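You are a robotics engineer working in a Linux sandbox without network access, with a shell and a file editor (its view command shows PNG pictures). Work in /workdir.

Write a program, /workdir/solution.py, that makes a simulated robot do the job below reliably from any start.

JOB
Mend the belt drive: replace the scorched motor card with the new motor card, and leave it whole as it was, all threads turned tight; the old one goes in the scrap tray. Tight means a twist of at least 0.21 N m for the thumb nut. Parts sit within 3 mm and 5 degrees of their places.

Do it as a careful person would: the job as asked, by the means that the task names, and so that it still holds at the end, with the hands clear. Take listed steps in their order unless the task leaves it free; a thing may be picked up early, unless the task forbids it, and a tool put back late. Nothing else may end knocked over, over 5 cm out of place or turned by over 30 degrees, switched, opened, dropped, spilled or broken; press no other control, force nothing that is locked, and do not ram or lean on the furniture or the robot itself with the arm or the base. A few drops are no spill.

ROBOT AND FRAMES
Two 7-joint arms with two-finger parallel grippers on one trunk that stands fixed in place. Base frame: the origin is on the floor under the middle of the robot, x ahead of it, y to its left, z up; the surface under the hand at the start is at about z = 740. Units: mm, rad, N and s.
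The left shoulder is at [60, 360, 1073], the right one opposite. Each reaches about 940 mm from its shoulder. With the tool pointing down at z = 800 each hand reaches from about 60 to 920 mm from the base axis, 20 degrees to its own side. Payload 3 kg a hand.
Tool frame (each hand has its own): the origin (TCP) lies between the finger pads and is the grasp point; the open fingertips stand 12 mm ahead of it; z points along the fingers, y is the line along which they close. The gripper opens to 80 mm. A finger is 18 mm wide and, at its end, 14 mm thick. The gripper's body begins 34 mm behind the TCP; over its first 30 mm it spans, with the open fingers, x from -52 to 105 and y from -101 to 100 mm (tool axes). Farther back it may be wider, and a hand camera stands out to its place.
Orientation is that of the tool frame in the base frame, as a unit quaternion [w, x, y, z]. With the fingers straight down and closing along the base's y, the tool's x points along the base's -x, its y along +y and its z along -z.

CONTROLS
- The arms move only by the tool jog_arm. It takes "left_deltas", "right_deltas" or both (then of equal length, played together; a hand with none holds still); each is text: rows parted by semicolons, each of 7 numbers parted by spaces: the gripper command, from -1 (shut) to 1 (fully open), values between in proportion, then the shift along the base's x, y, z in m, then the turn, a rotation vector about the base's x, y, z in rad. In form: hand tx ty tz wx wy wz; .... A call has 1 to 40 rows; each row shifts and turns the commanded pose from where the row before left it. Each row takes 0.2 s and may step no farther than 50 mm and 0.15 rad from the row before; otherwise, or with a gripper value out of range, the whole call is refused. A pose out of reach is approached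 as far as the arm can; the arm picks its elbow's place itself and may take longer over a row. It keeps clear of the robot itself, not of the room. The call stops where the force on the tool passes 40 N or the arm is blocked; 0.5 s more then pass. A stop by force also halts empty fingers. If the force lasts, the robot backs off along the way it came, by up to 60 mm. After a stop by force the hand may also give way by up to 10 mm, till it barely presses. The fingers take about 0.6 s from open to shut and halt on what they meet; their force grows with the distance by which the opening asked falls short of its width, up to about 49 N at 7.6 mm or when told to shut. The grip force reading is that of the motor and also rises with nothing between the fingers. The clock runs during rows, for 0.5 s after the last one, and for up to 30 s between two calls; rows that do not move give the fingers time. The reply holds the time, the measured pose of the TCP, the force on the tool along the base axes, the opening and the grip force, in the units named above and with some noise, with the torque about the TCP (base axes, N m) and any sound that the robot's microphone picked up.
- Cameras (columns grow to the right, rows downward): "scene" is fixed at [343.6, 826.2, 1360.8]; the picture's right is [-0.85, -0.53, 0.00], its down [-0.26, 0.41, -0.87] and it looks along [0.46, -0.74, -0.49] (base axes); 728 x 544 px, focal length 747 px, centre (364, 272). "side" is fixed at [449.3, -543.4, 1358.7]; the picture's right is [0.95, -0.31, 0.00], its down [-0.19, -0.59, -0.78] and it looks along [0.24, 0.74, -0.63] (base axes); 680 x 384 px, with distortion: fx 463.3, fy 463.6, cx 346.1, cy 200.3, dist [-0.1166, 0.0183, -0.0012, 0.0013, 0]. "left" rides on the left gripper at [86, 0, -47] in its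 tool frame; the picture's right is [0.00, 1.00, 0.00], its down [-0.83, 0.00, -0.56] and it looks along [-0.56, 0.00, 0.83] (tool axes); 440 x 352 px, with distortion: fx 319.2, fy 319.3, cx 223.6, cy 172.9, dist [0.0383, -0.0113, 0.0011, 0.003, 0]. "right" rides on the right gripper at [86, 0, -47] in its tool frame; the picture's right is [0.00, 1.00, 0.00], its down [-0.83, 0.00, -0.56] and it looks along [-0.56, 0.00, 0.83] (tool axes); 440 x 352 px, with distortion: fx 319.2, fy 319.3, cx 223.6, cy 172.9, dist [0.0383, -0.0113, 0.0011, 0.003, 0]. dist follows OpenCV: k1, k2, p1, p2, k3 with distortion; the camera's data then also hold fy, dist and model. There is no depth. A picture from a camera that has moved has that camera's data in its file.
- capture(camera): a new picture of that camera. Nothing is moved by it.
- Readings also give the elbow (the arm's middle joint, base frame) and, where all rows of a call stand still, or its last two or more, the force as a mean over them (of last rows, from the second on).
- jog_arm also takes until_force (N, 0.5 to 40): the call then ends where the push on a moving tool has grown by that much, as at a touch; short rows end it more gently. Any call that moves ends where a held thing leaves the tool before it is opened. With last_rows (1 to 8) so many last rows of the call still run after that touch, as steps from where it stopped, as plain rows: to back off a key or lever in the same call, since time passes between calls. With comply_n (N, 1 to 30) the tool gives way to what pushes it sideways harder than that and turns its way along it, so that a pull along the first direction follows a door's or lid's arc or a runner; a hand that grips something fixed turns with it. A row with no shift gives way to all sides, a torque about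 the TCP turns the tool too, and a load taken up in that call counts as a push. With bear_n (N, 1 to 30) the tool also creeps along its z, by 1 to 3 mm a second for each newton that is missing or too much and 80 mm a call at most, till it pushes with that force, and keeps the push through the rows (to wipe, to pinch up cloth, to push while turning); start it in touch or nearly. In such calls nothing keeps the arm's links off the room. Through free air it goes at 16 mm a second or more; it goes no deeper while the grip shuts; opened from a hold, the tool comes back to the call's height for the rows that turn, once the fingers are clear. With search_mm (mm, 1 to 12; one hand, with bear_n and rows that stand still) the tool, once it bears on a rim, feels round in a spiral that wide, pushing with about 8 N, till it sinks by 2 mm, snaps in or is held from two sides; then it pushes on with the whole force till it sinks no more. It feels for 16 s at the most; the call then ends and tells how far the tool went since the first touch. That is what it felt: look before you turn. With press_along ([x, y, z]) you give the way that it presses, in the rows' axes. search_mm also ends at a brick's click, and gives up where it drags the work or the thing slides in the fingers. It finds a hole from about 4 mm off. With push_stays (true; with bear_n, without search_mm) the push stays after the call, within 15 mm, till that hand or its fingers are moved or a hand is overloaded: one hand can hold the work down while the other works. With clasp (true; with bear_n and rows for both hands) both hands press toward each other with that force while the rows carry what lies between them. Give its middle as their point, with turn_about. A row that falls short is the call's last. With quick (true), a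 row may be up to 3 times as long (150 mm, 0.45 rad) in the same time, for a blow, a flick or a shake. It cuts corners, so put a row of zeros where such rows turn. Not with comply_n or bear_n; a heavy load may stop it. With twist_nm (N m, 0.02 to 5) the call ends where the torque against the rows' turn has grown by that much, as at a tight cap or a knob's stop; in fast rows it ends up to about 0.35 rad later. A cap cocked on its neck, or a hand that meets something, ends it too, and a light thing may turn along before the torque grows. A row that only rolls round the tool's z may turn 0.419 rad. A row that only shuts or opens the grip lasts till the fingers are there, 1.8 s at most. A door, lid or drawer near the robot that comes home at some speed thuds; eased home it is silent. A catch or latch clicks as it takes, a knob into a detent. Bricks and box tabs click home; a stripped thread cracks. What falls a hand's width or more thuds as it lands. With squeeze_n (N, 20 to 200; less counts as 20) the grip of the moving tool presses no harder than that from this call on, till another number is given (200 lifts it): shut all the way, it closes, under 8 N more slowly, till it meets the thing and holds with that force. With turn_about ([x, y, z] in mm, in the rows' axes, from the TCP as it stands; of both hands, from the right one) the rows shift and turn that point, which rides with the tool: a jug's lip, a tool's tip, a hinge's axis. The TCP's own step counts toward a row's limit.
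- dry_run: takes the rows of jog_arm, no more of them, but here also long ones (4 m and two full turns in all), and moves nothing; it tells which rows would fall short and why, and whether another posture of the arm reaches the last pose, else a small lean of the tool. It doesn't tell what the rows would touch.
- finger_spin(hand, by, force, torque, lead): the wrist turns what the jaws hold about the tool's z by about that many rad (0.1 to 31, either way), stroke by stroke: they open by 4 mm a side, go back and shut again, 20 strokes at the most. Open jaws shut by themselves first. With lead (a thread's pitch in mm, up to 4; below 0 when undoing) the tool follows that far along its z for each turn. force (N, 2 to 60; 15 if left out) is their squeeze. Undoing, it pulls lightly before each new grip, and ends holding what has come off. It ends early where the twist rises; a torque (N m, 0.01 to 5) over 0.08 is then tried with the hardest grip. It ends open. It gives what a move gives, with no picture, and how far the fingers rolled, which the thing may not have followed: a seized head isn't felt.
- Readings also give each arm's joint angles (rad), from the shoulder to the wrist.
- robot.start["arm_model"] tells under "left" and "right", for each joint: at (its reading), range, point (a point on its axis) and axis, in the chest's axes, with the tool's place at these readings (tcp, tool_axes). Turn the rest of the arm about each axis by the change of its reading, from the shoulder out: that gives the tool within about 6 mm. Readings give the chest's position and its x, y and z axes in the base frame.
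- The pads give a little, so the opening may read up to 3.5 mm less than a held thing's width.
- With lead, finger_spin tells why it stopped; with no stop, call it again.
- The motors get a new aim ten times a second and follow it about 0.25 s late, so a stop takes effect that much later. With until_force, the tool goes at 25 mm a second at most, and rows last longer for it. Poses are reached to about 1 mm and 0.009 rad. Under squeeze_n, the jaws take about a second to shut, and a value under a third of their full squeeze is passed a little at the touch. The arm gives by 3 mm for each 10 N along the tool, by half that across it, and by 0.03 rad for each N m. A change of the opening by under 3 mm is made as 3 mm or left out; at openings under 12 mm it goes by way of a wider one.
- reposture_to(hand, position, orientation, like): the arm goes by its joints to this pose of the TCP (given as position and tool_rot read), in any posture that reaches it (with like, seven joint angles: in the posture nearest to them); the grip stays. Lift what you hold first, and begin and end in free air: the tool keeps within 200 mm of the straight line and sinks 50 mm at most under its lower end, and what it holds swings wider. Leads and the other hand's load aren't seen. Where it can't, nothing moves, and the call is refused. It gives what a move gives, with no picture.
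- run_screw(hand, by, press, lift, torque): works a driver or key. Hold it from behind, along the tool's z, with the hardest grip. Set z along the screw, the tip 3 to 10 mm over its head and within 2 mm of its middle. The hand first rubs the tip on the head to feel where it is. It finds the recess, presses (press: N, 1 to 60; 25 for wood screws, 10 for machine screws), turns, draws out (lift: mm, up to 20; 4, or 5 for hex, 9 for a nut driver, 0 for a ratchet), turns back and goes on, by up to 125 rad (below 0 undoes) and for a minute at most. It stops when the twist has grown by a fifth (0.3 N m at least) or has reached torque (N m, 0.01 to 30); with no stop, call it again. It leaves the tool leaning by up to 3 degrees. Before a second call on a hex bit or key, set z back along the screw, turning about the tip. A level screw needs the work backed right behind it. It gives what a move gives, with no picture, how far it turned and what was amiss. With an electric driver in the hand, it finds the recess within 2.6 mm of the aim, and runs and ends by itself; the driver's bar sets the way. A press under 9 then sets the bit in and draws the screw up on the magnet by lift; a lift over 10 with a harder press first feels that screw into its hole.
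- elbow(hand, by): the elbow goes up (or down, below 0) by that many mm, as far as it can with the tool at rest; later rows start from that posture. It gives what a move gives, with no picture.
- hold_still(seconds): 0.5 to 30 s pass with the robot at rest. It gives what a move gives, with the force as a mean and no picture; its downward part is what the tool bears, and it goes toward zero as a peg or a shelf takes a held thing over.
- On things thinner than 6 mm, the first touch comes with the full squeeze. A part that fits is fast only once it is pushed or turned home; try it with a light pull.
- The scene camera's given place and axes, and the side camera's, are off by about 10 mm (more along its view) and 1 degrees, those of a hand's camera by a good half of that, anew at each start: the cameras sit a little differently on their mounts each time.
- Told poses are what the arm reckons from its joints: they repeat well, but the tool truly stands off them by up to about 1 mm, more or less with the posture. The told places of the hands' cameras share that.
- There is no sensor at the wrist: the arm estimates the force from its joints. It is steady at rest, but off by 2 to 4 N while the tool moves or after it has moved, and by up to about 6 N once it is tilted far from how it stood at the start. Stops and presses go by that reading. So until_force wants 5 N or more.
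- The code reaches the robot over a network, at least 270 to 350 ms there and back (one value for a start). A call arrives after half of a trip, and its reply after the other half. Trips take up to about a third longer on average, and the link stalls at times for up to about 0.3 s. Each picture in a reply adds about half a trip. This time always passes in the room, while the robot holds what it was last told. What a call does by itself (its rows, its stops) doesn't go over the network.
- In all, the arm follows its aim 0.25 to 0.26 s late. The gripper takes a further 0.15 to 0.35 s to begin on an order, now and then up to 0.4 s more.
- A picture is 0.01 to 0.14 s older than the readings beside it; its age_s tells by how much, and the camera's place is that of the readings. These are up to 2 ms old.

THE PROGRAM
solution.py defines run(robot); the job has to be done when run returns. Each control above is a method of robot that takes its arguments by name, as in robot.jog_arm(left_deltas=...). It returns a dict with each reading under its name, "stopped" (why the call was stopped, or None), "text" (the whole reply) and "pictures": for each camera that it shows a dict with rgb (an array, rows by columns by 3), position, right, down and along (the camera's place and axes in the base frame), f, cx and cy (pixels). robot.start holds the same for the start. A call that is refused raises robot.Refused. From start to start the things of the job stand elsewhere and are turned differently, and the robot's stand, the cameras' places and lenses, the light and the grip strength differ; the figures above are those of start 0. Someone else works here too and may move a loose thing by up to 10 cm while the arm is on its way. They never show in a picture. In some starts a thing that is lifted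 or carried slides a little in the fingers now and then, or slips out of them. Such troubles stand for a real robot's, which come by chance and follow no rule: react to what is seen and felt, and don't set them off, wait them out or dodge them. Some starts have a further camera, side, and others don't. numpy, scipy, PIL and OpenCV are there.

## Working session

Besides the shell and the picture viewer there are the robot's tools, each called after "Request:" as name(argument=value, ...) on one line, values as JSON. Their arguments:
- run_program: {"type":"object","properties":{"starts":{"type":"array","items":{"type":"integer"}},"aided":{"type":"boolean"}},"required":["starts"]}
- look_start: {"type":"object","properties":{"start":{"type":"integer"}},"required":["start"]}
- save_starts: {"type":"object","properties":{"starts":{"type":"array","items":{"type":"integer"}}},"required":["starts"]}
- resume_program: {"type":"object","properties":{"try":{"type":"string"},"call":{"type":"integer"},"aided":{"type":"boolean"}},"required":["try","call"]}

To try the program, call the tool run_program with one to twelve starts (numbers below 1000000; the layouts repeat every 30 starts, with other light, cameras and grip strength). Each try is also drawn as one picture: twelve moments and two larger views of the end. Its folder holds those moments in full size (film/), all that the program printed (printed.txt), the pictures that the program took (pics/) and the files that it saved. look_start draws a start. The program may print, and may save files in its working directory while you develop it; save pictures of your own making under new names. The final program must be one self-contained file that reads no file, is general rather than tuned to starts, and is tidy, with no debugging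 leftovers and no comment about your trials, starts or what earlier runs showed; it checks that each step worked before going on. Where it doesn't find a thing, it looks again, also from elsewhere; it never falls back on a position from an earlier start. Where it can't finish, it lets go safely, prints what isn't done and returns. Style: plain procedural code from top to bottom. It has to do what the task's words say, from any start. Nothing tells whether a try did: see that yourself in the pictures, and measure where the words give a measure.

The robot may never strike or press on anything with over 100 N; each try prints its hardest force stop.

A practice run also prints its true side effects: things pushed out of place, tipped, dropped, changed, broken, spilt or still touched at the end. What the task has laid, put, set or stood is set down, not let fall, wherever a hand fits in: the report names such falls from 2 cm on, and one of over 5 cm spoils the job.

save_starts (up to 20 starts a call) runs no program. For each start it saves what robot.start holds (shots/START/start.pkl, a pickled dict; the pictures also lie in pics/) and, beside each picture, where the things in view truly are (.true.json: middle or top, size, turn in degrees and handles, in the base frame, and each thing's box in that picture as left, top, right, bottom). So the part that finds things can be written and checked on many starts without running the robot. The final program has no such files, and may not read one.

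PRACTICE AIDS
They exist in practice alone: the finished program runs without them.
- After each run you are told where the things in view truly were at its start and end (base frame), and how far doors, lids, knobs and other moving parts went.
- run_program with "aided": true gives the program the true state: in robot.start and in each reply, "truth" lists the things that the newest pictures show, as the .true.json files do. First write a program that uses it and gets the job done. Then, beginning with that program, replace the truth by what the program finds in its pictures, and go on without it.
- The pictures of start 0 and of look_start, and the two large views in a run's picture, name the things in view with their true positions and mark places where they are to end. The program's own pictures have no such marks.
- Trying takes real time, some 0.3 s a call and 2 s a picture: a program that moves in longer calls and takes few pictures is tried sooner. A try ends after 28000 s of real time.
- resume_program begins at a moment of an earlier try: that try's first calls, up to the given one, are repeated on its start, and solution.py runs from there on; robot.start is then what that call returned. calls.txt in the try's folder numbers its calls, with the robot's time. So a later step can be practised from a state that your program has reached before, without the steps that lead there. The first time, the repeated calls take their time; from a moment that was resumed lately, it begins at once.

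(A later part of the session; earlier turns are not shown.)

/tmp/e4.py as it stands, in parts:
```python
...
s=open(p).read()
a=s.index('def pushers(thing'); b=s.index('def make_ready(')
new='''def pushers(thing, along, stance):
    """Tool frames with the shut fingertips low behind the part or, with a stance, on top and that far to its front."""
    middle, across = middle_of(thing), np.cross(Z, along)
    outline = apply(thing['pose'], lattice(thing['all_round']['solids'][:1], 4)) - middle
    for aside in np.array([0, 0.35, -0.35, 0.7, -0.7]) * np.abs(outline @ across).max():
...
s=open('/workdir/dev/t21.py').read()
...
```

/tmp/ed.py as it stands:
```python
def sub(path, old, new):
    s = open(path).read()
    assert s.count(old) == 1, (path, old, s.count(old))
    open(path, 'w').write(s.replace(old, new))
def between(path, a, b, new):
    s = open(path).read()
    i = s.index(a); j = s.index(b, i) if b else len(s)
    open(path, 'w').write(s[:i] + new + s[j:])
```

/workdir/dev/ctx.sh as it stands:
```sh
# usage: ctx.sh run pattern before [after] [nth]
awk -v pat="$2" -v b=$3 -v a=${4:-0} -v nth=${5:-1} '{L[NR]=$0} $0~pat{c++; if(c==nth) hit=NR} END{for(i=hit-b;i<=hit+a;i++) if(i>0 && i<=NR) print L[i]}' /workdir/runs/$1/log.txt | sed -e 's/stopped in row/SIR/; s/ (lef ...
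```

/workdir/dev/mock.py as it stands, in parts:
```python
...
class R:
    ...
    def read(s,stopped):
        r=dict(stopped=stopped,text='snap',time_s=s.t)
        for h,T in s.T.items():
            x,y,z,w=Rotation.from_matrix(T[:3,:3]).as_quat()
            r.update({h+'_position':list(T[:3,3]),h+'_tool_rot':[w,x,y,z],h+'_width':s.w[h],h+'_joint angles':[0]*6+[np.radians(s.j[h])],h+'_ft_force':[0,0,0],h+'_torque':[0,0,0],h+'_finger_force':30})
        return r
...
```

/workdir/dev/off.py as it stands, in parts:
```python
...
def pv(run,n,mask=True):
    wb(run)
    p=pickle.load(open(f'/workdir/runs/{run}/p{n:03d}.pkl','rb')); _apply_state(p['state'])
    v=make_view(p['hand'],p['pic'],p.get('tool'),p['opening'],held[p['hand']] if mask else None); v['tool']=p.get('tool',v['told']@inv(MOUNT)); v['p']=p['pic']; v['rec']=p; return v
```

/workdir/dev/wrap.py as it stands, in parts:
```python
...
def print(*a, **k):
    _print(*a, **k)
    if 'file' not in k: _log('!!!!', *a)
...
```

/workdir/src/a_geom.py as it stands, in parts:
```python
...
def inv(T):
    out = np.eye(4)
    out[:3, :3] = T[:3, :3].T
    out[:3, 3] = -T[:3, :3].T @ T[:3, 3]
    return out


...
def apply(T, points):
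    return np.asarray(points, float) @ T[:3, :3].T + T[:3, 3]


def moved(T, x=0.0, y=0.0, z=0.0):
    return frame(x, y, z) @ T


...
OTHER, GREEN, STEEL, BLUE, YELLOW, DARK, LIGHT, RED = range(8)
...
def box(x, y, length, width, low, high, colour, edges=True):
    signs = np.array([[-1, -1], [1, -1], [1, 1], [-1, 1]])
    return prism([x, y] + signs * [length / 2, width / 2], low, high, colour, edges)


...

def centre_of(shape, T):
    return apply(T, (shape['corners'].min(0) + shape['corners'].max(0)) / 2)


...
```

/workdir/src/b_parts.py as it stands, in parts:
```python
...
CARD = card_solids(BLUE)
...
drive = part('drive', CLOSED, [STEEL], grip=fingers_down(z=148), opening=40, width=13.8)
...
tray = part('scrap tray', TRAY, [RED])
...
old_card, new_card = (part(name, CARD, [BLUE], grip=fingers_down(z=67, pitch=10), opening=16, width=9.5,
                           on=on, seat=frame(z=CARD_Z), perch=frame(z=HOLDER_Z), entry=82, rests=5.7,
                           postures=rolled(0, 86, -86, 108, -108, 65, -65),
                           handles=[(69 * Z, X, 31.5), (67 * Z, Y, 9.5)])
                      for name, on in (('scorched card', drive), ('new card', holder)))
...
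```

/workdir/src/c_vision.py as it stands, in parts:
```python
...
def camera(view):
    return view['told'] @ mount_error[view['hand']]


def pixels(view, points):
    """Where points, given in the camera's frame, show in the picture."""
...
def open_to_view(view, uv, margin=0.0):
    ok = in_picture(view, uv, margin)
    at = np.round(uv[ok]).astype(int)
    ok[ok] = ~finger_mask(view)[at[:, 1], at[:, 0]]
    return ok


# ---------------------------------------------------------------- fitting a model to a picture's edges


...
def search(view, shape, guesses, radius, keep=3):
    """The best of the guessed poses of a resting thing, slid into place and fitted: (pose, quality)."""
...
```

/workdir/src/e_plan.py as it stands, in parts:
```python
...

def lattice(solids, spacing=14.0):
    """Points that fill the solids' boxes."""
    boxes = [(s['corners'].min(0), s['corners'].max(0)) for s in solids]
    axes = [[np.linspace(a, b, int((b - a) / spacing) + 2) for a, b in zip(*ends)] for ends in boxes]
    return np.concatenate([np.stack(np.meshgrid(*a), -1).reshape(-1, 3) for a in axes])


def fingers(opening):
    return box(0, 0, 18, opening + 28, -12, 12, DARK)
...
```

View /workdir/runs/036_start100/film.png

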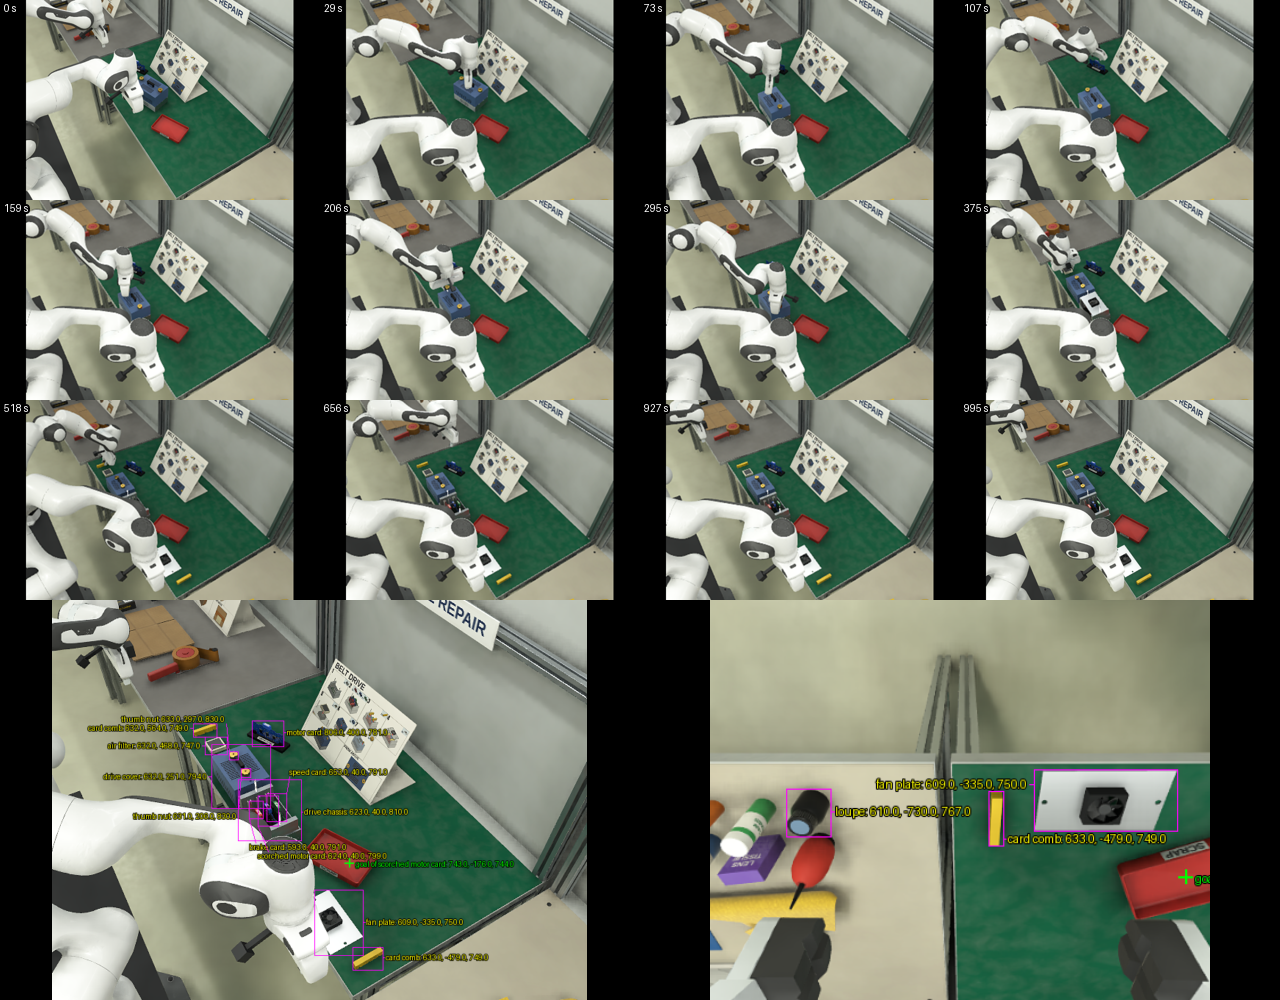

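```bash
cd /workdir && cat dev/wrap.py; cat dev/off.py; cat dev/e16.py
```

```text
# ---- development wrapper (not part of the final program)
import pickle as _pk, time as _time, sys as _sys, traceback as _tb
np.set_printoptions(precision=2, suppress=True, linewidth=220)
_L = dict(n=0, t0=_time.time(), file=None, truth=[], calls=0, goal={}, t=0)
def _log(*a):
    if _L['file'] is None: _L['file'] = open('log.txt', 'w')
    print(*a, file=_L['file'], flush=True)
def _show(T):
    if T is None: return 'None'
    e = Rotation.from_matrix(T[:3, :3]).as_euler('ZYX', degrees=True)
    return '(%.1f %.1f %.1f|%.1f %.1f %.1f)' % (*T[:3, 3], *e)
def _who(k=2):
    f = _sys._getframe(k); out = []
    while f and len(out) < 5:
        if not f.f_code.co_name.startswith(('_', '<')) and f.f_code.co_name not in ('send', 'run', 'call', 'photograph', 'persist', 'view_from') and f.f_globals is globals(): out.append(f.f_code.co_name)
        f = f.f_back
    return '<'.join(out[:3])
def _state():
    return dict(things=[dict({k: v for k, v in t.items() if k in ('pose', 'home', 'hold', 'place', 'name', 'drawn', 'fallen', 'barred', 'tight', 'tries')}, on=t['on'] and t['on']['name']) for t in THINGS],
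                mount=dict(mount_error), wb=dict(white_balance), calibrated=dict(calibrated), jaws=dict(jaws),
                held={h: v and dict(v, thing=[t is v['thing'] for t in THINGS].index(True)) for h, v in held.items()})
class _Robot:
    def __init__(s, r): s.r = r; s.start = r.start; s.Refused = r.Refused
    def __getattr__(s, name):
        def call(**kw):
            try: r = getattr(s.r, name)(**kw)
            except s.Refused as e: _log('REFUSED', name, e, _who()); raise
            _L['calls'] += 1
            if name == 'capture':
                _L['n'] += 1; h = kw['camera']
                _pk.dump(dict(pic=r['pictures'][h], hand=h, truth=r.get('truth'), who=_who(), tool=pose_of(h), opening=link['reading'].get(h + '_width'), state=_state()), open('p%03d.pkl' % _L['n'], 'wb'))
                _L['truth'] = r.get('truth') or []
                _log('#%d PIC %d %s' % (_L['calls'], _L['n'], h), _who())
            elif 'time_s' in r:
                h = kw.get('hand') or ('left' if 'left_deltas' in kw else 'right')
                ex = [l[:150].replace('the force on the tool changed by as much as was asked', 'FORCE').replace("; the commanded pose now lies on the row's line", '') for l in r['text'].split('\n') if not l.startswith(('left_', 'right_', 'time_s', 'chest', 'stops so')) and 'joints allow' not in l]
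                link['reading'] = r; _L['t'] = r['time_s']
                P = pose_of(h); lean, yaw = attitude(h, P); G = _L['goal'].get(h, P)
                _log('#%d %.0f/%.0f %s %s' % (_L['calls'], r['time_s'], _time.time() - _L['t0'], h[0], _who()), r[h + '_position'], 'y%.0f l%.0f' % (yaw, np.linalg.norm(lean)),
                     'e %.1f %.1f %.1f|%.1f %.1f %.1f' % (*(P - G)[:3, 3], *turn_between(G, P)), 'F %.0f %.0f %.0f' % tuple(r[h + '_ft_force']), 'Tz', r[h + '_torque'][2], 'w', r[h + '_width'], r[h + '_finger_force'],
                     'j%.0f %.0f %.0f %.0f' % tuple(np.degrees(r[h + '_joint angles'])[[0, 1, 2, 6]]), ex or '')
            return r
        return call
def _truth(*names):
    for t in _L['truth']:
        if not names or any(n in t['name'] for n in names): _log('     TRUE', t['name'], t.get('centre', t.get('top')), t.get('yaw'), t.get('tilt'), t.get('foot_top_z'))
def _spy(name, after=None, before=None):
    f = globals()[name]
    def _g(*a, **k):
        if before: before(*a, **k)
        r = f(*a, **k)
        if after: after(r, *a, **k)
        return r
    _g.__name__ = name
    globals()[name] = _g
_TN = {'drive': 'chassis', 'card holder': 'holder', 'scrap tray': 'scrap', 'scorched card': 'scorched', 'new card': 'motor card', 'air filter': 'filter', 'fan plate': 'plate', 'card comb': 'comb', 'thumb nut': 'nut', 'cover': 'cover'}
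def _setgoal(hand, steps, **k): _L['goal'][hand] = steps[-1][1]
_spy('send', before=_setgoal)
def _fit_after(r, *a, **k): _L['fit'] = r; _L.setdefault('fits', []).append(r)
_spy('fit', _fit_after)
def _like_after(r, *a, **k): _L['like'] = r
_spy('likeness', _like_after)
def _rec(r, view, thing):
    _log('   recognise', thing['name'], r, _show(thing['pose']), 'edge %.2f like %.2f share %.2f' % (max(f[1] for f in _L['fits'][-5:]), *_L['like'])); _truth(_TN[thing['name']])
_spy('recognise', _rec)
_spy('seek', lambda r, v, t: _log('   seek', t['name'], r, _show(t['pose'])))
def _mg(r, hand):
    _log('   grasp', held[hand]['thing']['name'], held[hand]['slide'], ['%.2f' % f[1] for f in _L['fits'][-4:]], _show(pose_of(hand) @ held[hand]['grasp'])); _truth(_TN[held[hand]['thing']['name']])
_spy('measure_grasp', _mg)
_spy('grasp', lambda r, h, t, g, T, w: _log('   took', t['name'], _show(T), held[h]['slide']))
_spy('calibrate', lambda r, v, *a: _log('   calibrate', _show(mount_error[v[0]['hand']]), _show(r[0]), '%.2f' % r[1]))
def _cs(r, h, t, g): _log('   seated', t['name'], r, _L['fit'][0], '%.2f' % _L['fit'][1]); _truth(_TN[t['name']])
_spy('check_seated', _cs)
_spy('locate', lambda r, v, t, p, l: (_log('   locate', t['name'], len(v), len(p), '%.2f' % r[0], _show(r[1])), _truth(_TN[t['name']])))
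_spy('descend', lambda r, h, t, g, o: t['on'] is None and _log('   close-up', t['name'], '%.2f %.2f' % _L['like']))
_spy('plan_rescue', lambda r, t, room: _log('   rescue', t['name'], r and (r[0], 'pinch', _show(t['pose'] @ r[1]), r[2], 'target', _show(r[3]), 'tool', _show(r[3] @ r[1]))))
_spy('plan_work_spot', lambda r: _log('   work spot', _show(r)))
def _step(step, *a):
    _L['step'] = _L.get('step', -1) + 1
    _log('==== STEP %d %s %s t=%.0f call=%d' % (_L['step'], step.__name__, a[0]['name'] if a and isinstance(a[0], dict) else '', _L['t'], _L['calls']))
    _pk.dump(dict(_state(), bare=bare, strange=strange, call=_L['calls']), open('state%02d.pkl' % _L['step'], 'wb'))
_spy('persist', before=_step)
_print = print
def print(*a, **k):
    _print(*a, **k)
    if 'file' not in k: _log('!!!!', *a)
_run = run
def run(robot):
    try: _run(_Robot(robot))
    except Exception: _log(_tb.format_exc()); raise
    finally: _print('sim %.0f real %.0f calls %d pics %d' % (_L['t'], _time.time() - _L['t0'], _L['calls'], _L['n']))
def _apply_state(S):
    byname = {t['name']: t for t in THINGS}
    for t, d in zip(THINGS, S['things']):
        t.update({k: v for k, v in d.items() if k != 'on'}); t['on'] = d['on'] and byname[d['on']]
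        if 'parking' in d: t.update(hold=d['parking'][:2], place=None if 'nut' in t['name'] else d['parking'][2])
    rest_on(cover, cover['on']); mount_error.update(S['mount']); calibrated.update(S['calibrated']); jaws.update(S['jaws'])
    for h, v in S['held'].items(): held[h] = v and dict(dict(width=THINGS[v['thing']]['width']), **dict(v, thing=THINGS[v['thing']]))
    white_balance.update(S.get('wb', {}))
    if 'bare' in S: bare[:], strange[:] = S['bare'], S['strange']
def _restore(robot, path):
    link.update(robot=robot, reading=robot.start); S = _pk.load(open('/workdir/runs/' + path, 'rb')); _apply_state(S); _L['calls'] = S.get('call', 0)
    for n in (1, 2):
        p = _pk.load(open('/workdir/runs/' + path.split('/')[0] + '/p%03d.pkl' % n, 'rb')); make_view(p['hand'], p['pic'], p['tool'], 80)
_spy('plan_shove', lambda r, t, room: _log('   shove', t['name'], r and (r[0], _show(r[1]), r[2])))
_spy('plan_side_step', lambda r, t: _log('   side step', t['name'], [_show(W) for W in r]))
exec(open('/workdir/dev/s4.py').read())
_w=open('/workdir/dev/wrap.py').read(); exec(_w[_w.index('def _apply_state'):_w.index('def _restore')])
def st(run,k): _apply_state(pickle.load(open(f'/workdir/runs/{run}/state{k:02d}.pkl','rb')))
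_wb={}
def wb(run):
    s=run.split('start')[1]
    if s not in _wb:
        white_balance.clear()
        for d in sorted(glob.glob(f'/workdir/runs/*_start{s}'))[::-1]:
            try: P=[pickle.load(open(f'{d}/p{n:03d}.pkl','rb')) for n in (1,2)]
            except Exception: continue
            if 'survey' in P[0].get('who',''):
                for p in P: make_view(p['hand'],p['pic'],None,80)
                break
        _wb[s]=dict(white_balance)
    white_balance.update(_wb[s])
def pv(run,n,mask=True):
    wb(run)
    p=pickle.load(open(f'/workdir/runs/{run}/p{n:03d}.pkl','rb')); _apply_state(p['state'])
    v=make_view(p['hand'],p['pic'],p.get('tool'),p['opening'],held[p['hand']] if mask else None); v['tool']=p.get('tool',v['told']@inv(MOUNT)); v['p']=p['pic']; v['rec']=p; return v
def _run(robot):
    _restore(robot, '032_start93/state14.pkl'); _L['calls'] = 280
    c = combs[0]
    c.update(fallen=True, pose=frame(661, 82, 740, -90)); jaws['left'] = 10
    ok = persist(refit, c)
    _log('comb done', ok)
```

```bash
cd /workdir && cat dev/s4.py | head -40; cat > /tmp/v1.py <<'E'
exec(open('/workdir/dev/off.py').read())
ims=[pv('036_start100',n)['p']['rgb'] for n in (44,45,46,47)]
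ims=[cv2.resize(i,None,fx=1.5,fy=1.5) for i in ims]
cv2.imwrite('/workdir/v/a.png',np.vstack([np.hstack(ims[:2]),np.hstack(ims[2:])])[...,::-1])
E
python /tmp/v1.py; sh dev/ctx.sh 036_start104 'force on the tool passed\|40 N\|passed 40' 6 6 1 260; grep -n 'SIR' runs/036_start104/log.txt | grep -v FORCE | cut -c1-330 | head
```

```text
exec(open('/workdir/dev/s3.py').read())
def poly(im,solids,T,col):
    for s in solids:
        p=apply(T,s['corners']); q=(p[:,:2]-GRID[0,0,:2])/CELL*2
        cv2.polylines(im,[cv2.convexHull(np.round(q[:,::-1]).astype('i4'))],True,col,1)
def plan_all(s):
    t0=time.time()
    try: W=plan_work_spot()
    except Setback as e: print(s,e); W=None
    h=relief(standing(holder,tray)); im=np.stack([h*.9,bare*90+h*0,h*.9],-1).astype('u1'); im=cv2.resize(im,None,fx=2,fy=2,interpolation=cv2.INTER_NEAREST)
    poly(im,BASE,drive['pose'],(100,100,255))
    if W is not None:
        t1=time.time()-t0
        F=plan_fetch(grown(relief([(CLOSED,W)]+standing(tray)),12)); pinch=None if F is holder["pose"] else pinch_on_tab()
        lh,_,L,slant=plan_scrapping(W)
        sp32=plan_parking(W,F,L,[32]); sp=sp32 or plan_parking(W,F,L,[16,10])
        print(s,'W',W[:2,3],round(yaw_of(W)),'via',len(plan_carry(drive['pose'],W,standing(holder,tray)))-1,'drag %.0f'%gap(F,holder['pose'])[0],None if pinch is None else '%.0f'%np.linalg.norm(attitude('left',pinch)[0]),'slant',slant,lh,bool(sp32),''.join(p[0][0] for p in sp or []),'%.1fs'%t1)
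        poly(im,BASE,W,(255,255,255)); poly(im,HOLDER[:1],F,(0,255,255)); poly(im,HAND[:2],L,(255,128,0))
        if pinch is not None: poly(im,HAND[:2],F@pinch,(0,128,255))
        for t,(hh,g,T) in zip(PARKING_ORDER,sp or []): poly(im,t['shape']['solids'][:1],T,(255,255,0) if hh=='left' else (255,0,0))
    im=np.ascontiguousarray(im[::-1,::-1][60:350,40:740]); cv2.putText(im,str(s),(5,20),0,.7,(255,255,255),2)
    return im
if sys.argv[0].endswith('s4.py'):
  ims=[]
  for s in (31,32,33,34,35,37,38,41,42,51,52,59):
    run=f'013_start{s}'; bare[:]=0; strange[:]=0
    V=[lp(run,n) for n in (1,2,3,4)]
    drive['pose']=seek(V,Mc,[STEEL],840,9000)[0]; holder['pose']=seek(V,Mh,[BLUE],780,1500)[0]; tray['pose']=seek(V,Mt,[RED],752,6000)[0]
    for v in V: chart(v,[drive,holder,tray])
    ims.append(plan_all(s))
  save(ims,3)
#478 l go<travel<inspect [788.9, 316.3, 933.6] y-4 l5 e 0.1 0.1 0.4|-0.2 0.2 -0.1 F -2 -2 1 Tz 0.09 w 79.6 0.0 j4 
#479 PIC 100 left inspect<look_over<return_holder
   recognise card holder True (840.2 313.4 740.0|-114.7 0.0 0.0) edge 0.91 like 0.86 share 1.00
#480 l go<travel<return_holder [792.6, 334.8, 782.4] y-25 l20 e 0.1 -0.5 0.5|0.1 -0.1 0.1 F -2 -2 2 Tz 0.22 w 79.6 0.1 j-19 
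#481 l feel<return_holder [792.5, 335.4, 754.3] y-25 l20 e -0.1 0.6 5.4|0.0 0.1 -0.0 F -2 -3 1 Tz 0.31 w 79.6 0.1 j-20 ['SIR 21: FORCE
#482 l go<return_holder [792.2, 335.2, 757.2] y-25 l20 e -0.3 -0.2 -0.1|0.0 -0.0 -0.0 F -2 -2 0 Tz 0.22 w 79.6 0.0 j-20 
#483 l return_holder [824.9, 326.7, 756.2] y-25 l20 e -60.2 12.1 -1.0|0.2 0.0 0.2 F -3 -2 2 Tz 0.26 w 79.6 0.1 j-20 ['SIR 11: the force on the tool passed its limit at 40 N (the readings are from after the stop)
#484 l go<return_holder [815.5, 329.2, 787.0] y-25 l20 e -0.1 0.4 0.8|-0.1 -0.1 -0.1 F -2 -1 -2 Tz 0.18 w 79.6 0.0 j-20 
#485 l go<travel<inspect [807.5, 314.9, 933.9] y-3 l5 e -0.2 0.4 0.7|-0.3 0.1 0.1 F -0 -1 2 Tz 0.05 w 79.6 0.0 j4 
#486 PIC 101 left inspect<look_over<return_holder
   recognise card holder True (855.8 306.0 740.0|-114.7 0.0 0.0) edge 0.90 like 0.88 share 1.00
#487 l go<travel<return_holder [809.0, 327.4, 781.4] y-25 l20 e 0.9 -0.6 -0.5|0.3 0.0 -0.0 F -2 -1 1 Tz 0.23 w 79.6 0.1 j-21 
#488 l feel<return_holder [808.4, 327.4, 754.5] y-25 l20 e -0.6 0.0 5.6|-0.1 0.0 -0.0 F -3 -2 2 Tz 0.21 w 79.6 0.7 j-21 ['SIR 22: FORCEawk: warning: escape sequence `\|' treated as plain `|'
```

View /workdir/v/a.png

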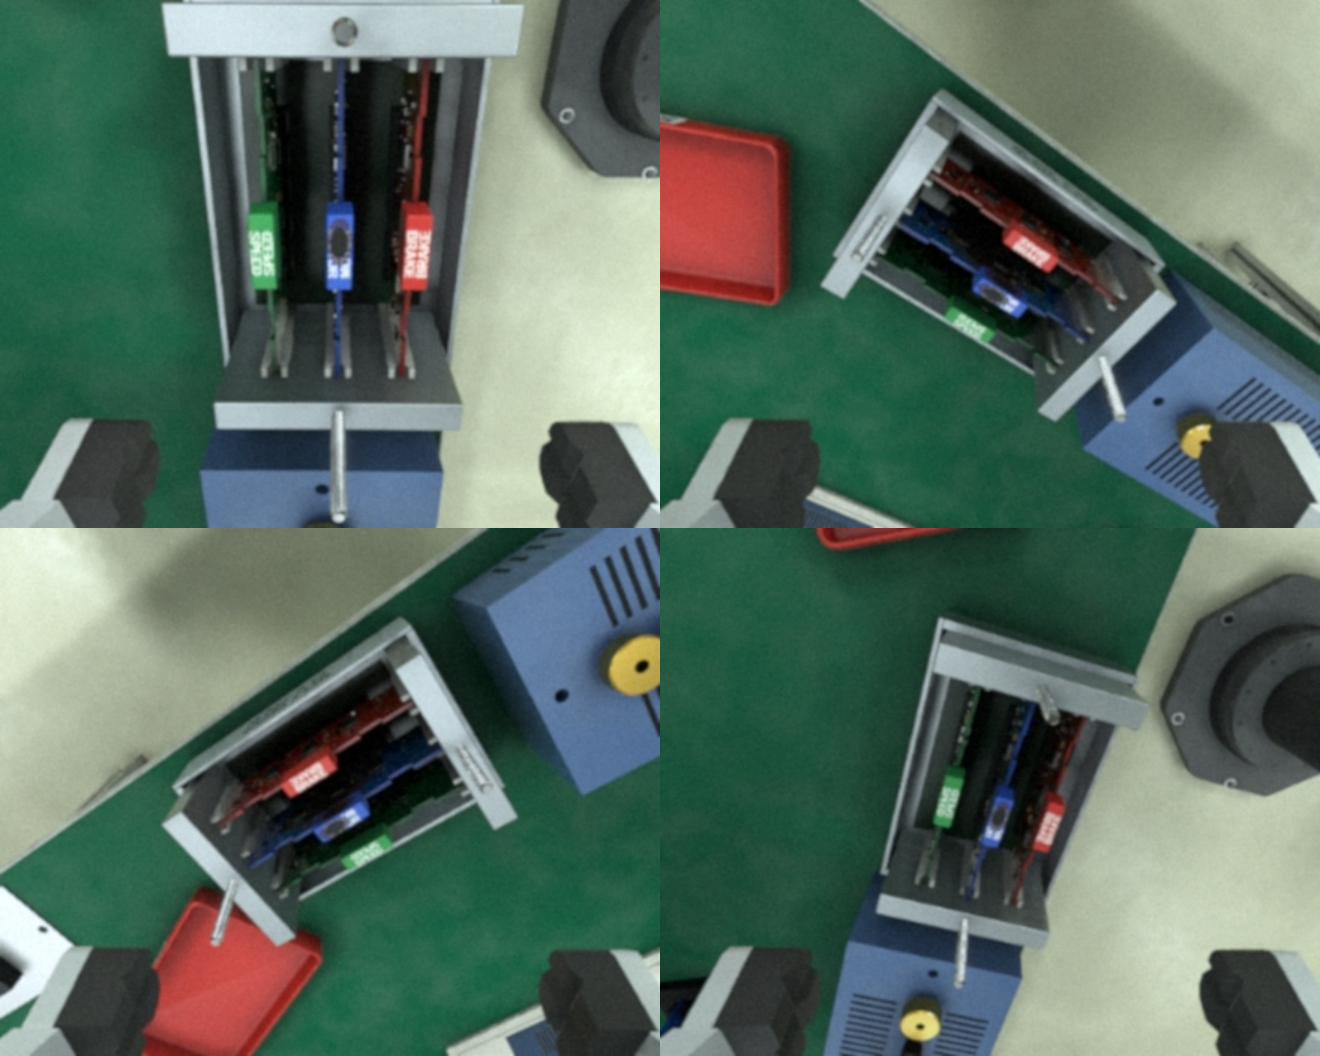

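```bash
cd /workdir && cat dev/t20.py | head -20; grep -H -B1 'slipped out' runs/0{2,3}[0-9]_start*/log.txt | grep '#' | sed 's/runs\///; s/\/log.txt//' | awk '{print $1,$3,$4,$5,$6,$7}' | cut -c1-100 | head -70; grep -h 'slipped out' runs/0{2,3}[0-9]_start*/log.txt | sort | uniq -c
```

```text
import glob,re,numpy as np
for d in sorted(glob.glob('runs/0[23]*_start*')):
    if d[5:8] not in ('021','022','027','028','030','032'): continue
    try: L=open(d+'/log.txt').read().split('\n')
    except: continue
    D=None
    for i,l in enumerate(L):
        m=re.search(r'recognise drive True \(([-\d.]+) ([-\d.]+) [-\d.]+\|([-\d.]+)',l)
        if m: D=list(map(float,m.groups()))
        if 'slipped out' in l:
            name=re.search(r'the (.*) slipped',l).group(1)
            if 'nut' in name and d[5:8]<'027': continue
            p=re.search(r'\] ?|\[([-\d.]+), ([-\d.]+), ([-\d.]+)\]',L[i-1]); 
            who=L[i-1].split()[3] if len(L[i-1].split())>3 else ''
            loc=next((x for x in L[i:i+40] if x.startswith('   locate')),'')
            nxt=[x.split()[0]+('-' if x.rstrip().endswith('None') else '+') for x in L[i:i+22] if x.startswith(('   rescue','   shove'))]
            print(d[5:],name,'|',who,p and p.groups(),'D',D,'->',loc[loc.find('0.'):],nxt,'FAIL' if any('Not done' in x for x in L) else '')
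021_start43-#93 l go<travel<lower [658.1, -8.8, 930.4]
021_start43-#133 l go<settle<lower [763.7, 71.9, 780.3]
021_start43-#348 l go<travel<lower [657.4, 319.0, 927.9]
021_start43-#541 l go<lift<pick [630.9, 252.0, 926.7]
021_start44-#137 l go<settle<lower [815.1, 479.9, 803.1]
021_start44-#154 l go<lift<pick [812.8, 478.9, 815.9]
021_start47-#94 l go<travel<lower [675.0, -36.1, 929.9]
021_start47-#581 l go<settle<lower [816.6, 365.8, 838.0]
022_start44-#108 l go<travel<lower [672.5, -13.0, 936.3]
022_start44-#162 l go<lift<rescue [644.1, 541.2, 844.7]
022_start44-#197 l go<travel<lower [643.9, 366.3, 927.7]
022_start44-#230 l feel<lift<rescue [667.1, 512.1, 781.7]
022_start44-#265 l go<lift<pick [692.6, 369.6, 819.0]
022_start44-#439 l feel<lift<pick [841.3, 310.1, 865.6]
022_start47-#67 l go<travel<lower [787.5, 264.1, 934.8]
022_start56-#106 l go<travel<lower [741.4, 335.8, 934.8]
022_start57-#405 l go<lift<pick [811.6, 330.7, 869.1]
022_start58-#67 l go<travel<lower [636.4, 251.5, 935.6]
027_start44-#192 l feel<sink<lower [800.0, 473.3, 773.5]
027_start57-#168 l feel<lift<pick [631.3, 59.2, 878.8]
027_start58-#115 r feel<lift<pick [624.5, 79.7, 932.2]
028_start65-#337 l go<travel<lower [627.9, 195.1, 935.0]
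028_start71-#141 r go<travel<lower [679.3, -209.0, 934.9]
030_start72-#188 l go<settle<lower [632.8, 583.4, 835.6]
030_start75-#230 l go<lift<pick [835.1, 353.9, 977.3]
030_start77-#375 l go<travel<lower [667.1, 219.4, 933.3]
030_start78-#135 r go<travel<lower [630.8, -262.3, 935.6]
030_start78-#171 l go<settle<lower [613.0, 479.7, 805.4]
030_start83-#266 r go<lift<pick [624.6, -502.8, 894.6]
030_start83-#391 l go<lift<rescue [621.8, -166.8, 900.9]
031_start75-#233 l go<travel<lower [776.6, 380.4, 934.7]
032_start86-#386 l go<lift<pick [691.3, 552.4, 917.8]
032_start87-#171 l go<settle<lower [595.9, 472.1, 812.5]
032_start87-#373 l go<lift<pick [631.6, 274.7, 924.0]
032_start88-#147 l feel<lift<pick [624.2, 79.4, 882.9]
032_start88-#367 r go<lift<pick [632.4, -179.1, 894.8]
032_start88-#407 r go<lift<pick [620.3, -179.5, 869.6]
032_start88-#424 r go<lift<rescue [622.5, -193.4, 900.4]
032_start91-#194 r go<settle<lower [727.7, -260.7, 833.8]
032_start93-#279 l go<travel<lower [660.7, 81.8, 933.4]
032_start94-#381 l go<lift<pick [632.8, 251.8, 921.9]
032_start95-#223 l go<lift<pick [752.8, 368.6, 966.4]
035_start93-#356 l go<settle<lower [645.1, 551.4, 804.7]
036_start100-#221 r feel<lift<pick [622.5, 40.2, 858.8]
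036_start103-#182 r go<travel<lower [612.9, -444.2, 934.4]
      8 !!!! Setback: the air filter slipped out of the fingers.
     11 !!!! Setback: the card comb slipped out of the fingers.
      4 !!!! Setback: the cover slipped out of the fingers.
      2 !!!! Setback: the fan plate slipped out of the fingers.
      5 !!!! Setback: the new card slipped out of the fingers.
      1 !!!! Setback: the scorched card slipped out of the fingers.
     14 !!!! Setback: the thumb nut slipped out of the fingers.
```

```bash
cd /workdir && sh dev/ctx.sh 036_start104 'passed its limit' 12 18 1 200; grep -h 'passed its limit' runs/03[0-6]_start*/log.txt | cut -c1-150; cat > /tmp/v1.py <<'E'
exec(open('/workdir/dev/off.py').read())
ims=[pv('036_start104',n)['p']['rgb'] for n in (100,101,102,103)]
cv2.imwrite('/workdir/v/a.png',np.vstack([np.hstack(ims[:2]),np.hstack(ims[2:])])[...,::-1])
E
python /tmp/v1.py
```

```text
#475 l go<travel<inspect [671.4, -37.8, 934.9] y-188 l0 e 0.4 0.1 -0.1|0.0 0.0 0.0 F -1 -2 -1 Tz 0.17 w 41.5 0.0 j-136 
#476 l go<travel<inspect [672.6, -38.1, 974.7] y-90 l0 e 0.3 -0.1 -0.3|-0.0 -0.2 0.3 F -3 -1 -2 Tz 0.03 w 79.6 0.0 j-45 
#477 PIC 99 left inspect<check_seated<refit_nut
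   recognise drive True (672.2 39.3 740.0|-90.2 0.0 0.0) edge 0.94 like 0.79 share 0.24
   seated thumb nut None [ 0.08 -0.28 -0.76  0.06  0.01 -0.01] 0.86
==== STEP 20 return_holder  t=1240 call=477
#478 l go<travel<inspect [788.9, 316.3, 933.6] y-4 l5 e 0.1 0.1 0.4|-0.2 0.2 -0.1 F -2 -2 1 Tz 0.09 w 79.6 0.0 j4 
#479 PIC 100 left inspect<look_over<return_holder
   recognise card holder True (840.2 313.4 740.0|-114.7 0.0 0.0) edge 0.91 like 0.86 share 1.00
#480 l go<travel<return_holder [792.6, 334.8, 782.4] y-25 l20 e 0.1 -0.5 0.5|0.1 -0.1 0.1 F -2 -2 2 Tz 0.22 w 79.6 0.1 j-19 
#481 l feel<return_holder [792.5, 335.4, 754.3] y-25 l20 e -0.1 0.6 5.4|0.0 0.1 -0.0 F -2 -3 1 Tz 0.31 w 79.6 0.1 j-20 ['SIR 21: FORCE
#482 l go<return_holder [792.2, 335.2, 757.2] y-25 l20 e -0.3 -0.2 -0.1|0.0 -0.0 -0.0 F -2 -2 0 Tz 0.22 w 79.6 0.0 j-20 
#483 l return_holder [824.9, 326.7, 756.2] y-25 l20 e -60.2 12.1 -1.0|0.2 0.0 0.2 F -3 -2 2 Tz 0.26 w 79.6 0.1 j-20 ['SIR 11: the force on the tool passed its limit at 40 N (the readings are from afte
#484 l go<return_holder [815.5, 329.2, 787.0] y-25 l20 e -0.1 0.4 0.8|-0.1 -0.1 -0.1 F -2 -1 -2 Tz 0.18 w 79.6 0.0 j-20 
#485 l go<travel<inspect [807.5, 314.9, 933.9] y-3 l5 e -0.2 0.4 0.7|-0.3 0.1 0.1 F -0 -1 2 Tz 0.05 w 79.6 0.0 j4 
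#486 PIC 101 left inspect<look_over<return_holder
   recognise card holder True (855.8 306.0 740.0|-114.7 0.0 0.0) edge 0.90 like 0.88 share 1.00
#487 l go<travel<return_holder [809.0, 327.4, 781.4] y-25 l20 e 0.9 -0.6 -0.5|0.3 0.0 -0.0 F -2 -1 1 Tz 0.23 w 79.6 0.1 j-21 
#488 l feel<return_holder [808.4, 327.4, 754.5] y-25 l20 e -0.6 0.0 5.6|-0.1 0.0 -0.0 F -3 -2 2 Tz 0.21 w 79.6 0.7 j-21 ['SIR 22: FORCE
#489 l go<return_holder [808.1, 327.6, 756.9] y-25 l20 e -0.3 0.2 -0.6|0.1 -0.0 0.0 F -1 -1 -1 Tz 0.1 w 79.6 0.0 j-21 
#490 l return_holder [884.4, 313.8, 756.2] y-25 l20 e -0.7 -0.8 -0.7|0.3 0.1 0.0 F -3 0 1 Tz 0.22 w 79.6 0.0 j-22 
#491 l go<return_holder [877.4, 315.9, 787.6] y-25 l20 e 0.7 0.8 1.4|-0.2 -0.2 -0.0 F -1 -2 -1 Tz 0.11 w 79.6 0.1 j-21 
#492 l go<travel<inspect [837.0, 304.8, 921.9] y-4 l5 e 0.3 0.5 0.3|-0.1 -0.0 0.1 F -0 -1 -2 Tz 0.13 w 79.6 0.0 j4 
#493 PIC 102 left inspect<look_over<return_holder
   recognise card holder True (910.3 282.3 740.0|-114.7 0.0 0.0) edge 0.90 like 0.90 share 1.00
#494 l go<travel<inspect [829.0, 288.9, 921.7] y-5 l5 e -0.5 -0.8 0.1|-0.1 -0.0 0.1 F -1 -1 1 Tz 0.14 w 79.6 0.1 j4 
#495 PIC 103 left inspect<look_over<return_holder
   recognise card holder True (910.6 282.7 740.0|-114.7 0.0 0.0) edge 0.90 like 0.90 share 1.00
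==== STEP 21 return_drive  t=1284 call=495
#496 l go<travel<inspect [672.4, 39.2, 977.7] y-90 l0 e 0.2 -0.1 -0.3|0.2 -0.2 -0.1 F -1 1 -0 Tz 0.07 w 79.6 0.1 j-52 
#497 PIC 104 left inspect<reach_for<carry_drive
#527 1286/2643 l return_holder [824.0, 305.2, 757.6] y15 l20 e -71.7 -15.3 0.2|0.2 0.2 -4.6 F -0 -1 1 Tz 0.19 w 79.7 0.0 j3 58 1 36 ['stopped in row 1
#499 1277/2589 l return_holder [808.5, 446.4, 758.0] y24 l20 e -80.1 -17.3 0.4|0.2 0.0 -0.2 F 2 -1 2 Tz 0.03 w 79.6 0.1 j2 56 -9 22 ['stopped in row 1
#527 1339/2243 l return_holder [844.5, 260.8, 758.1] y-20 l20 e -46.6 7.4 1.0|0.3 0.2 -0.0 F -2 -0 2 Tz 0.14 w 79.6 0.0 j-4 63 14 -7 ['stopped in row 
#336 966/1593 l drag [687.7, 426.2, 768.9] y-90 l23 e -62.5 1.4 0.0|0.2 0.2 0.2 F 1 -0 2 Tz -0.02 w 0.0 35.1 j-28 45 19 -115 ['stopped in row 4 (left 
#365 1054/1689 l drag [625.2, 280.0, 757.3] y-180 l15 e 1.3 12.3 0.1|0.2 0.1 0.1 F 2 1 2 Tz -0.1 w 8.7 0.0 j-5 36 7 -131 ['stopped in row 4 (left hand
#287 727/31 l  [680.7, 442.3, 766.8] y-0 l0 e 0.7 -5.6 1.8|-0.1 -0.1 0.0 F 2 -1 -2 Tz 0.03 w 6.1 3.9 j-8 41 1 -7 ['stopped in row 12 (left hand): the 
#295 744/54 l  [696.3, 416.5, 766.7] y0 l0 e -26.2 -0.3 3.2|0.1 0.1 0.1 F 2 0 -2 Tz -0.01 w 0.0 0.2 j-6 42 1 -4 ['stopped in row 7 (left hand): the fo
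#320 877/279 l shove<make_ready<refit [752.0, 156.7, 770.5] y80 l42 e -31.9 7.1 2.8|0.3 0.3 -0.2 F 3 -1 -2 Tz -0.18 w 1.5 3.6 j1 59 10 59 ['stopped in
#483 1257/2409 l return_holder [824.9, 326.7, 756.2] y-25 l20 e -60.2 12.1 -1.0|0.2 0.0 0.2 F -3 -2 2 Tz 0.26 w 79.6 0.1 j-12 60 17 -20 ['stopped in r
```

View /workdir/v/a.png

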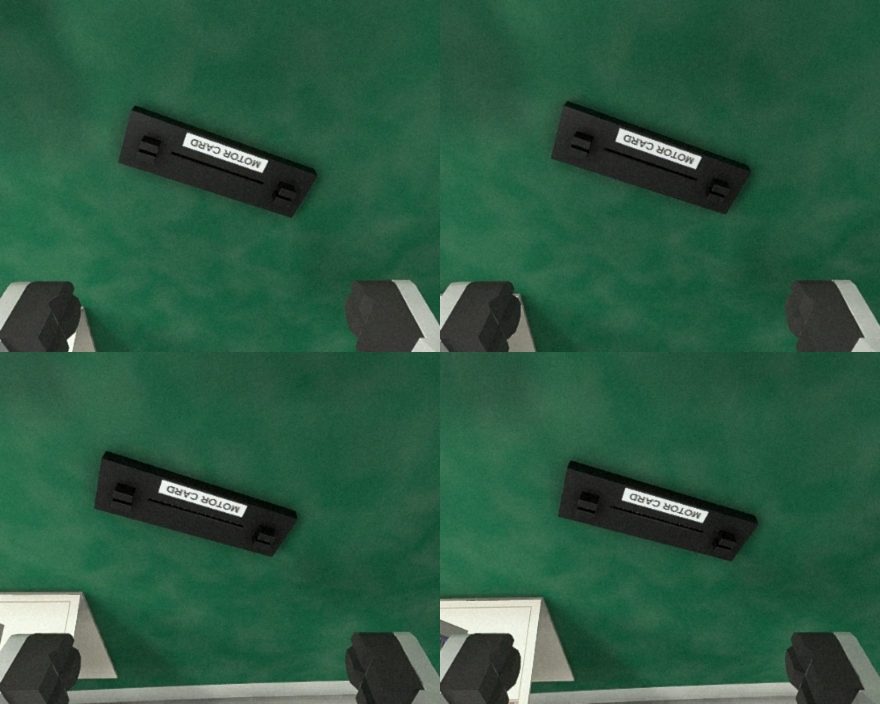

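```bash
cd /workdir && sh dev/ctx.sh 036_start99 'found no way' 6 10 1 200; grep -c 'found no way' runs/03[0-6]_start*/log.txt | grep -v ':0'; grep -h 'unwind<' runs/03[0-6]_start*/log.txt | grep -v 'go<unwind' | wc -l
```

```text
#271 r go<settle<descend [614.9, -419.9, 785.5] y180 l22 e 0.5 -0.2 0.5|0.1 -0.3 -0.2 F -1 -2 -0 Tz 0.33 w 19.2 0.0 j-120 
#272 r feel<sink<descend [614.8, -419.9, 763.1] y180 l22 e -0.1 0.0 0.1|0.0 0.1 0.0 F 1 -1 0 Tz 0.35 w 19.2 0.0 j-118 
#273 PIC 58 right descend<reach_for<pick
!!!! Setback: the card comb is no longer between the fingers.
#274 r feel<recover [614.8, -420.2, 932.2] y180 l22 e 0.0 -0.3 -1.0|-0.0 -0.0 0.0 F 1 -1 -1 Tz 0.07 w 19.2 0.0 j-137 
#275 r go<unwind<travel [614.8, -419.5, 1020.5] y180 l22 e 0.0 0.7 0.5|-0.0 -0.1 -0.0 F 0 -1 -1 Tz 0.07 w 19.2 0.1 j-145 
REFUSED reposture_to it found no way there; nothing moved unwind<travel<find_part
!!!! Setback: it found no way there; nothing moved.
#276 r go<unwind<travel [614.9, -419.7, 1020.6] y180 l22 e 0.1 -0.2 0.1|0.0 0.0 -0.0 F -1 -0 -1 Tz 0.04 w 19.2 0.0 j-146 
#277 r unwind<travel<find_part [400.0, -520.0, 1100.3] y-0 l0 e -214.8 -100.5 79.8|-34.5 0.3 176.5 F 0 -1 -2 Tz 0.07 w 19.2 0.0 j-27 
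#278 r go<travel<find_part [598.9, -415.2, 934.4] y-6 l10 e -0.2 0.9 -0.2|0.5 -0.1 0.4 F -1 -2 -0 Tz 0.03 w 80.1 0.0 j3 
#279 PIC 59 right find_part<make_ready<refit
   recognise card comb False (633.4 -419.7 740.0|-89.9 0.0 0.0) edge 0.84 like -0.40 share 1.00
#280 r go<travel<look_round [578.1, -414.5, 980.0] y-6 l10 e -0.5 -0.5 -0.2|-0.1 0.1 -0.1 F 0 -1 -2 Tz -0.03 w 80.1 0.1 j2 
#281 PIC 60 right look_round<find_part<make_ready
#282 r go<travel<look_round [620.6, -366.5, 980.3] y-76 l10 e 0.6 -0.2 0.1|-0.2 0.3 -0.1 F -0 -1 -1 Tz 0.01 w 80.1 0.0 j68 
#283 PIC 61 right look_round<find_part<make_ready
runs/036_start99/log.txt:2
15
```

```bash
cd /workdir && cp -r src dev/src_bak10 && cat > /tmp/e1.py <<'E'
exec(open('/tmp/ed.py').read())
sub('src/c_vision.py','''# ---------------------------------------------------------------- fitting a model to a picture's edges
''','''def share_of(colours, view, solid, T):
    """How much of the solid, placed at T, shows in these colours."""
    uv = pixels(view, apply(inv(camera(view)) @ T, lattice([solid], 3)))
    column, row = np.round(uv[open_to_view(view, uv)]).astype(int).T
    return np.isin(view['colours'][row, column], colours).sum() / max(len(row), 1)


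# ---------------------------------------------------------------- fitting a model to a picture's edges
''')
lat='''def lattice(solids, spacing=14.0):
    """Points that fill the solids' boxes."""
    boxes = [(s['corners'].min(0), s['corners'].max(0)) for s in solids]
    axes = [[np.linspace(a, b, int((b - a) / spacing) + 2) for a, b in zip(*ends)] for ends in boxes]
    return np.concatenate([np.stack(np.meshgrid(*a), -1).reshape(-1, 3) for a in axes])


'''
sub('src/e_plan.py',lat,'')
sub('src/a_geom.py','def centre_of(shape, T):',lat+'def centre_of(shape, T):')
E
python /tmp/e1.py; cat dev/s3.py | head -5; cat > /tmp/t1.py <<'E'
exec(open('/workdir/dev/off.py').read())
import re
TAB=CARD[1]
def sh(v):
    S=drive['pose']@new_card['seat']
    return [round(share_of([BLUE],v,TAB,moved(S,z=z)),2) for z in (0,4,8,12,20)]
for n in (45,46,47): print('pos',n,sh(pv('036_start100',n)))
for d in sorted(glob.glob('/workdir/runs/03[26]_start*')):
    run=d.split('/')[-1]; L=open(d+'/log.txt').read().split('\n'); out=[]; step=''
    for l in L:
        if l.startswith('===='): step=l.split()[3]
        m=re.search(r'PIC (\d+) \w+ (\S+)',l)
        if not m: continue
        n,who=int(m.group(1)),m.group(2)
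        if step=='scrap_old_card' and who.startswith('inspect<reach_for'): out.append(('old',sh(pv(run,n))[0]))
        if step=='scrap_old_card' and who.startswith('inspect<look_over<scrap'): v=pv(run,n); out.append(('tray',round(1-share_of([RED],v,box(0,0,170,100,7,7,RED),tray['pose']),2)))
        if step=='scrap_old_card' and who.startswith('inspect<look_over<lay_in'): v=pv(run,n); out.append(('empty',round(1-share_of([RED],v,box(0,0,170,100,7,7,RED),tray['pose']),2)))
        if step=='fit_new_card' and who.startswith('inspect<fetch'): out.append(('neg',max(sh(pv(run,n)))))
        if step=='fit_new_card' and who.startswith('inspect<check_seated'): out.append(('new',sh(pv(run,n))[0]))
    print(run,[(a,float(b)) for a,b in out])
E
python /tmp/t1.py 2>&1 | sed 's/np.float64//g' | cut -c1-200
```

```text
exec(open('/workdir/dev/s1.py').read())
Mc=model(CLOSED); Mh=model(HOLDER+shifted(CARD,z=5)); Mt=model(TRAY)
def tr(s):
    T={}
    for f in glob.glob(f'/workdir/shots/{s%30}/pics/*.true.json'):
pos 45 [(0.32), (0.35), (0.35), (0.33), (0.25)]
pos 46 [(0.31), (0.34), (0.33), (0.31), (0.21)]
pos 47 [(0.31), (0.31), (0.31), (0.32), (0.25)]
032_start84 [('old', 0.33), ('empty', 0.0), ('tray', 0.43), ('neg', 0.0), ('new', 0.34)]
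032_start85 [('old', 0.3), ('empty', 0.0), ('tray', 0.44), ('neg', 0.0), ('new', 0.46)]
032_start86 [('old', 0.3), ('empty', 0.0), ('tray', 0.43), ('neg', 0.0), ('new', 0.32)]
032_start87 [('old', 0.28), ('empty', 0.0), ('tray', 0.42), ('neg', 0.0), ('new', 0.39)]
032_start88 [('old', 0.3), ('empty', 0.0), ('tray', 0.44), ('neg', 0.0), ('new', 0.3)]
032_start89 [('old', 0.37), ('empty', 0.0), ('tray', 0.44), ('neg', 0.0), ('new', 0.35)]
032_start90 [('old', 0.39), ('empty', 0.01), ('tray', 0.44), ('neg', 0.0), ('new', 0.34)]
032_start91 [('old', 0.24), ('empty', 0.0), ('tray', 0.46), ('neg', 0.0), ('new', 0.37)]
032_start92 [('old', 0.36), ('empty', 0.0), ('tray', 0.43), ('neg', 0.0), ('new', 0.34)]
032_start93 [('old', 0.25), ('empty', 0.0), ('tray', 0.43), ('neg', 0.0), ('new', 0.38)]
032_start94 [('old', 0.27), ('empty', 0.02), ('tray', 0.42), ('neg', 0.0), ('new', 0.39)]
032_start95 [('old', 0.29), ('empty', 0.0), ('tray', 0.43), ('neg', 0.0), ('new', 0.35)]
036_start100 [('old', 0.37), ('tray', 0.03), ('tray', 0.0), ('tray', 0.0), ('tray', 0.0), ('tray', 0.0), ('tray', 0.0)]
036_start101 [('old', 0.28), ('empty', 0.0), ('tray', 0.43), ('neg', 0.0), ('new', 0.35)]
036_start102 [('old', 0.28), ('empty', 0.0), ('tray', 0.43), ('neg', 0.0), ('new', 0.32)]
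036_start103 [('old', 0.31), ('empty', 0.0), ('tray', 0.45), ('neg', 0.0), ('new', 0.35)]
036_start104 [('old', 0.32), ('empty', 0.0), ('tray', 0.44), ('neg', 0.0), ('new', 0.3)]
036_start105 [('old', 0.3), ('empty', 0.0), ('tray', 0.46), ('neg', 0.0), ('new', 0.44)]
036_start106 [('old', 0.32), ('empty', 0.01), ('empty', 0.0), ('tray', 0.42), ('neg', 0.0), ('new', 0.39)]
036_start107 [('old', 0.24), ('empty', 0.0), ('tray', 0.43), ('neg', 0.0), ('new', 0.46)]
036_start96 [('old', 0.25), ('empty', 0.0), ('tray', 0.48), ('neg', 0.0), ('new', 0.39)]
036_start97 [('old', 0.25), ('empty', 0.02), ('empty', 0.0), ('tray', 0.43), ('neg', 0.0), ('new', 0.41)]
036_start98 [('old', 0.25), ('empty', 0.0), ('tray', 0.44), ('neg', 0.0), ('new', 0.38)]
036_start99 [('old', 0.33), ('empty', 0.0), ('tray', 0.43), ('neg', 0.0), ('new', 0.44)]
```

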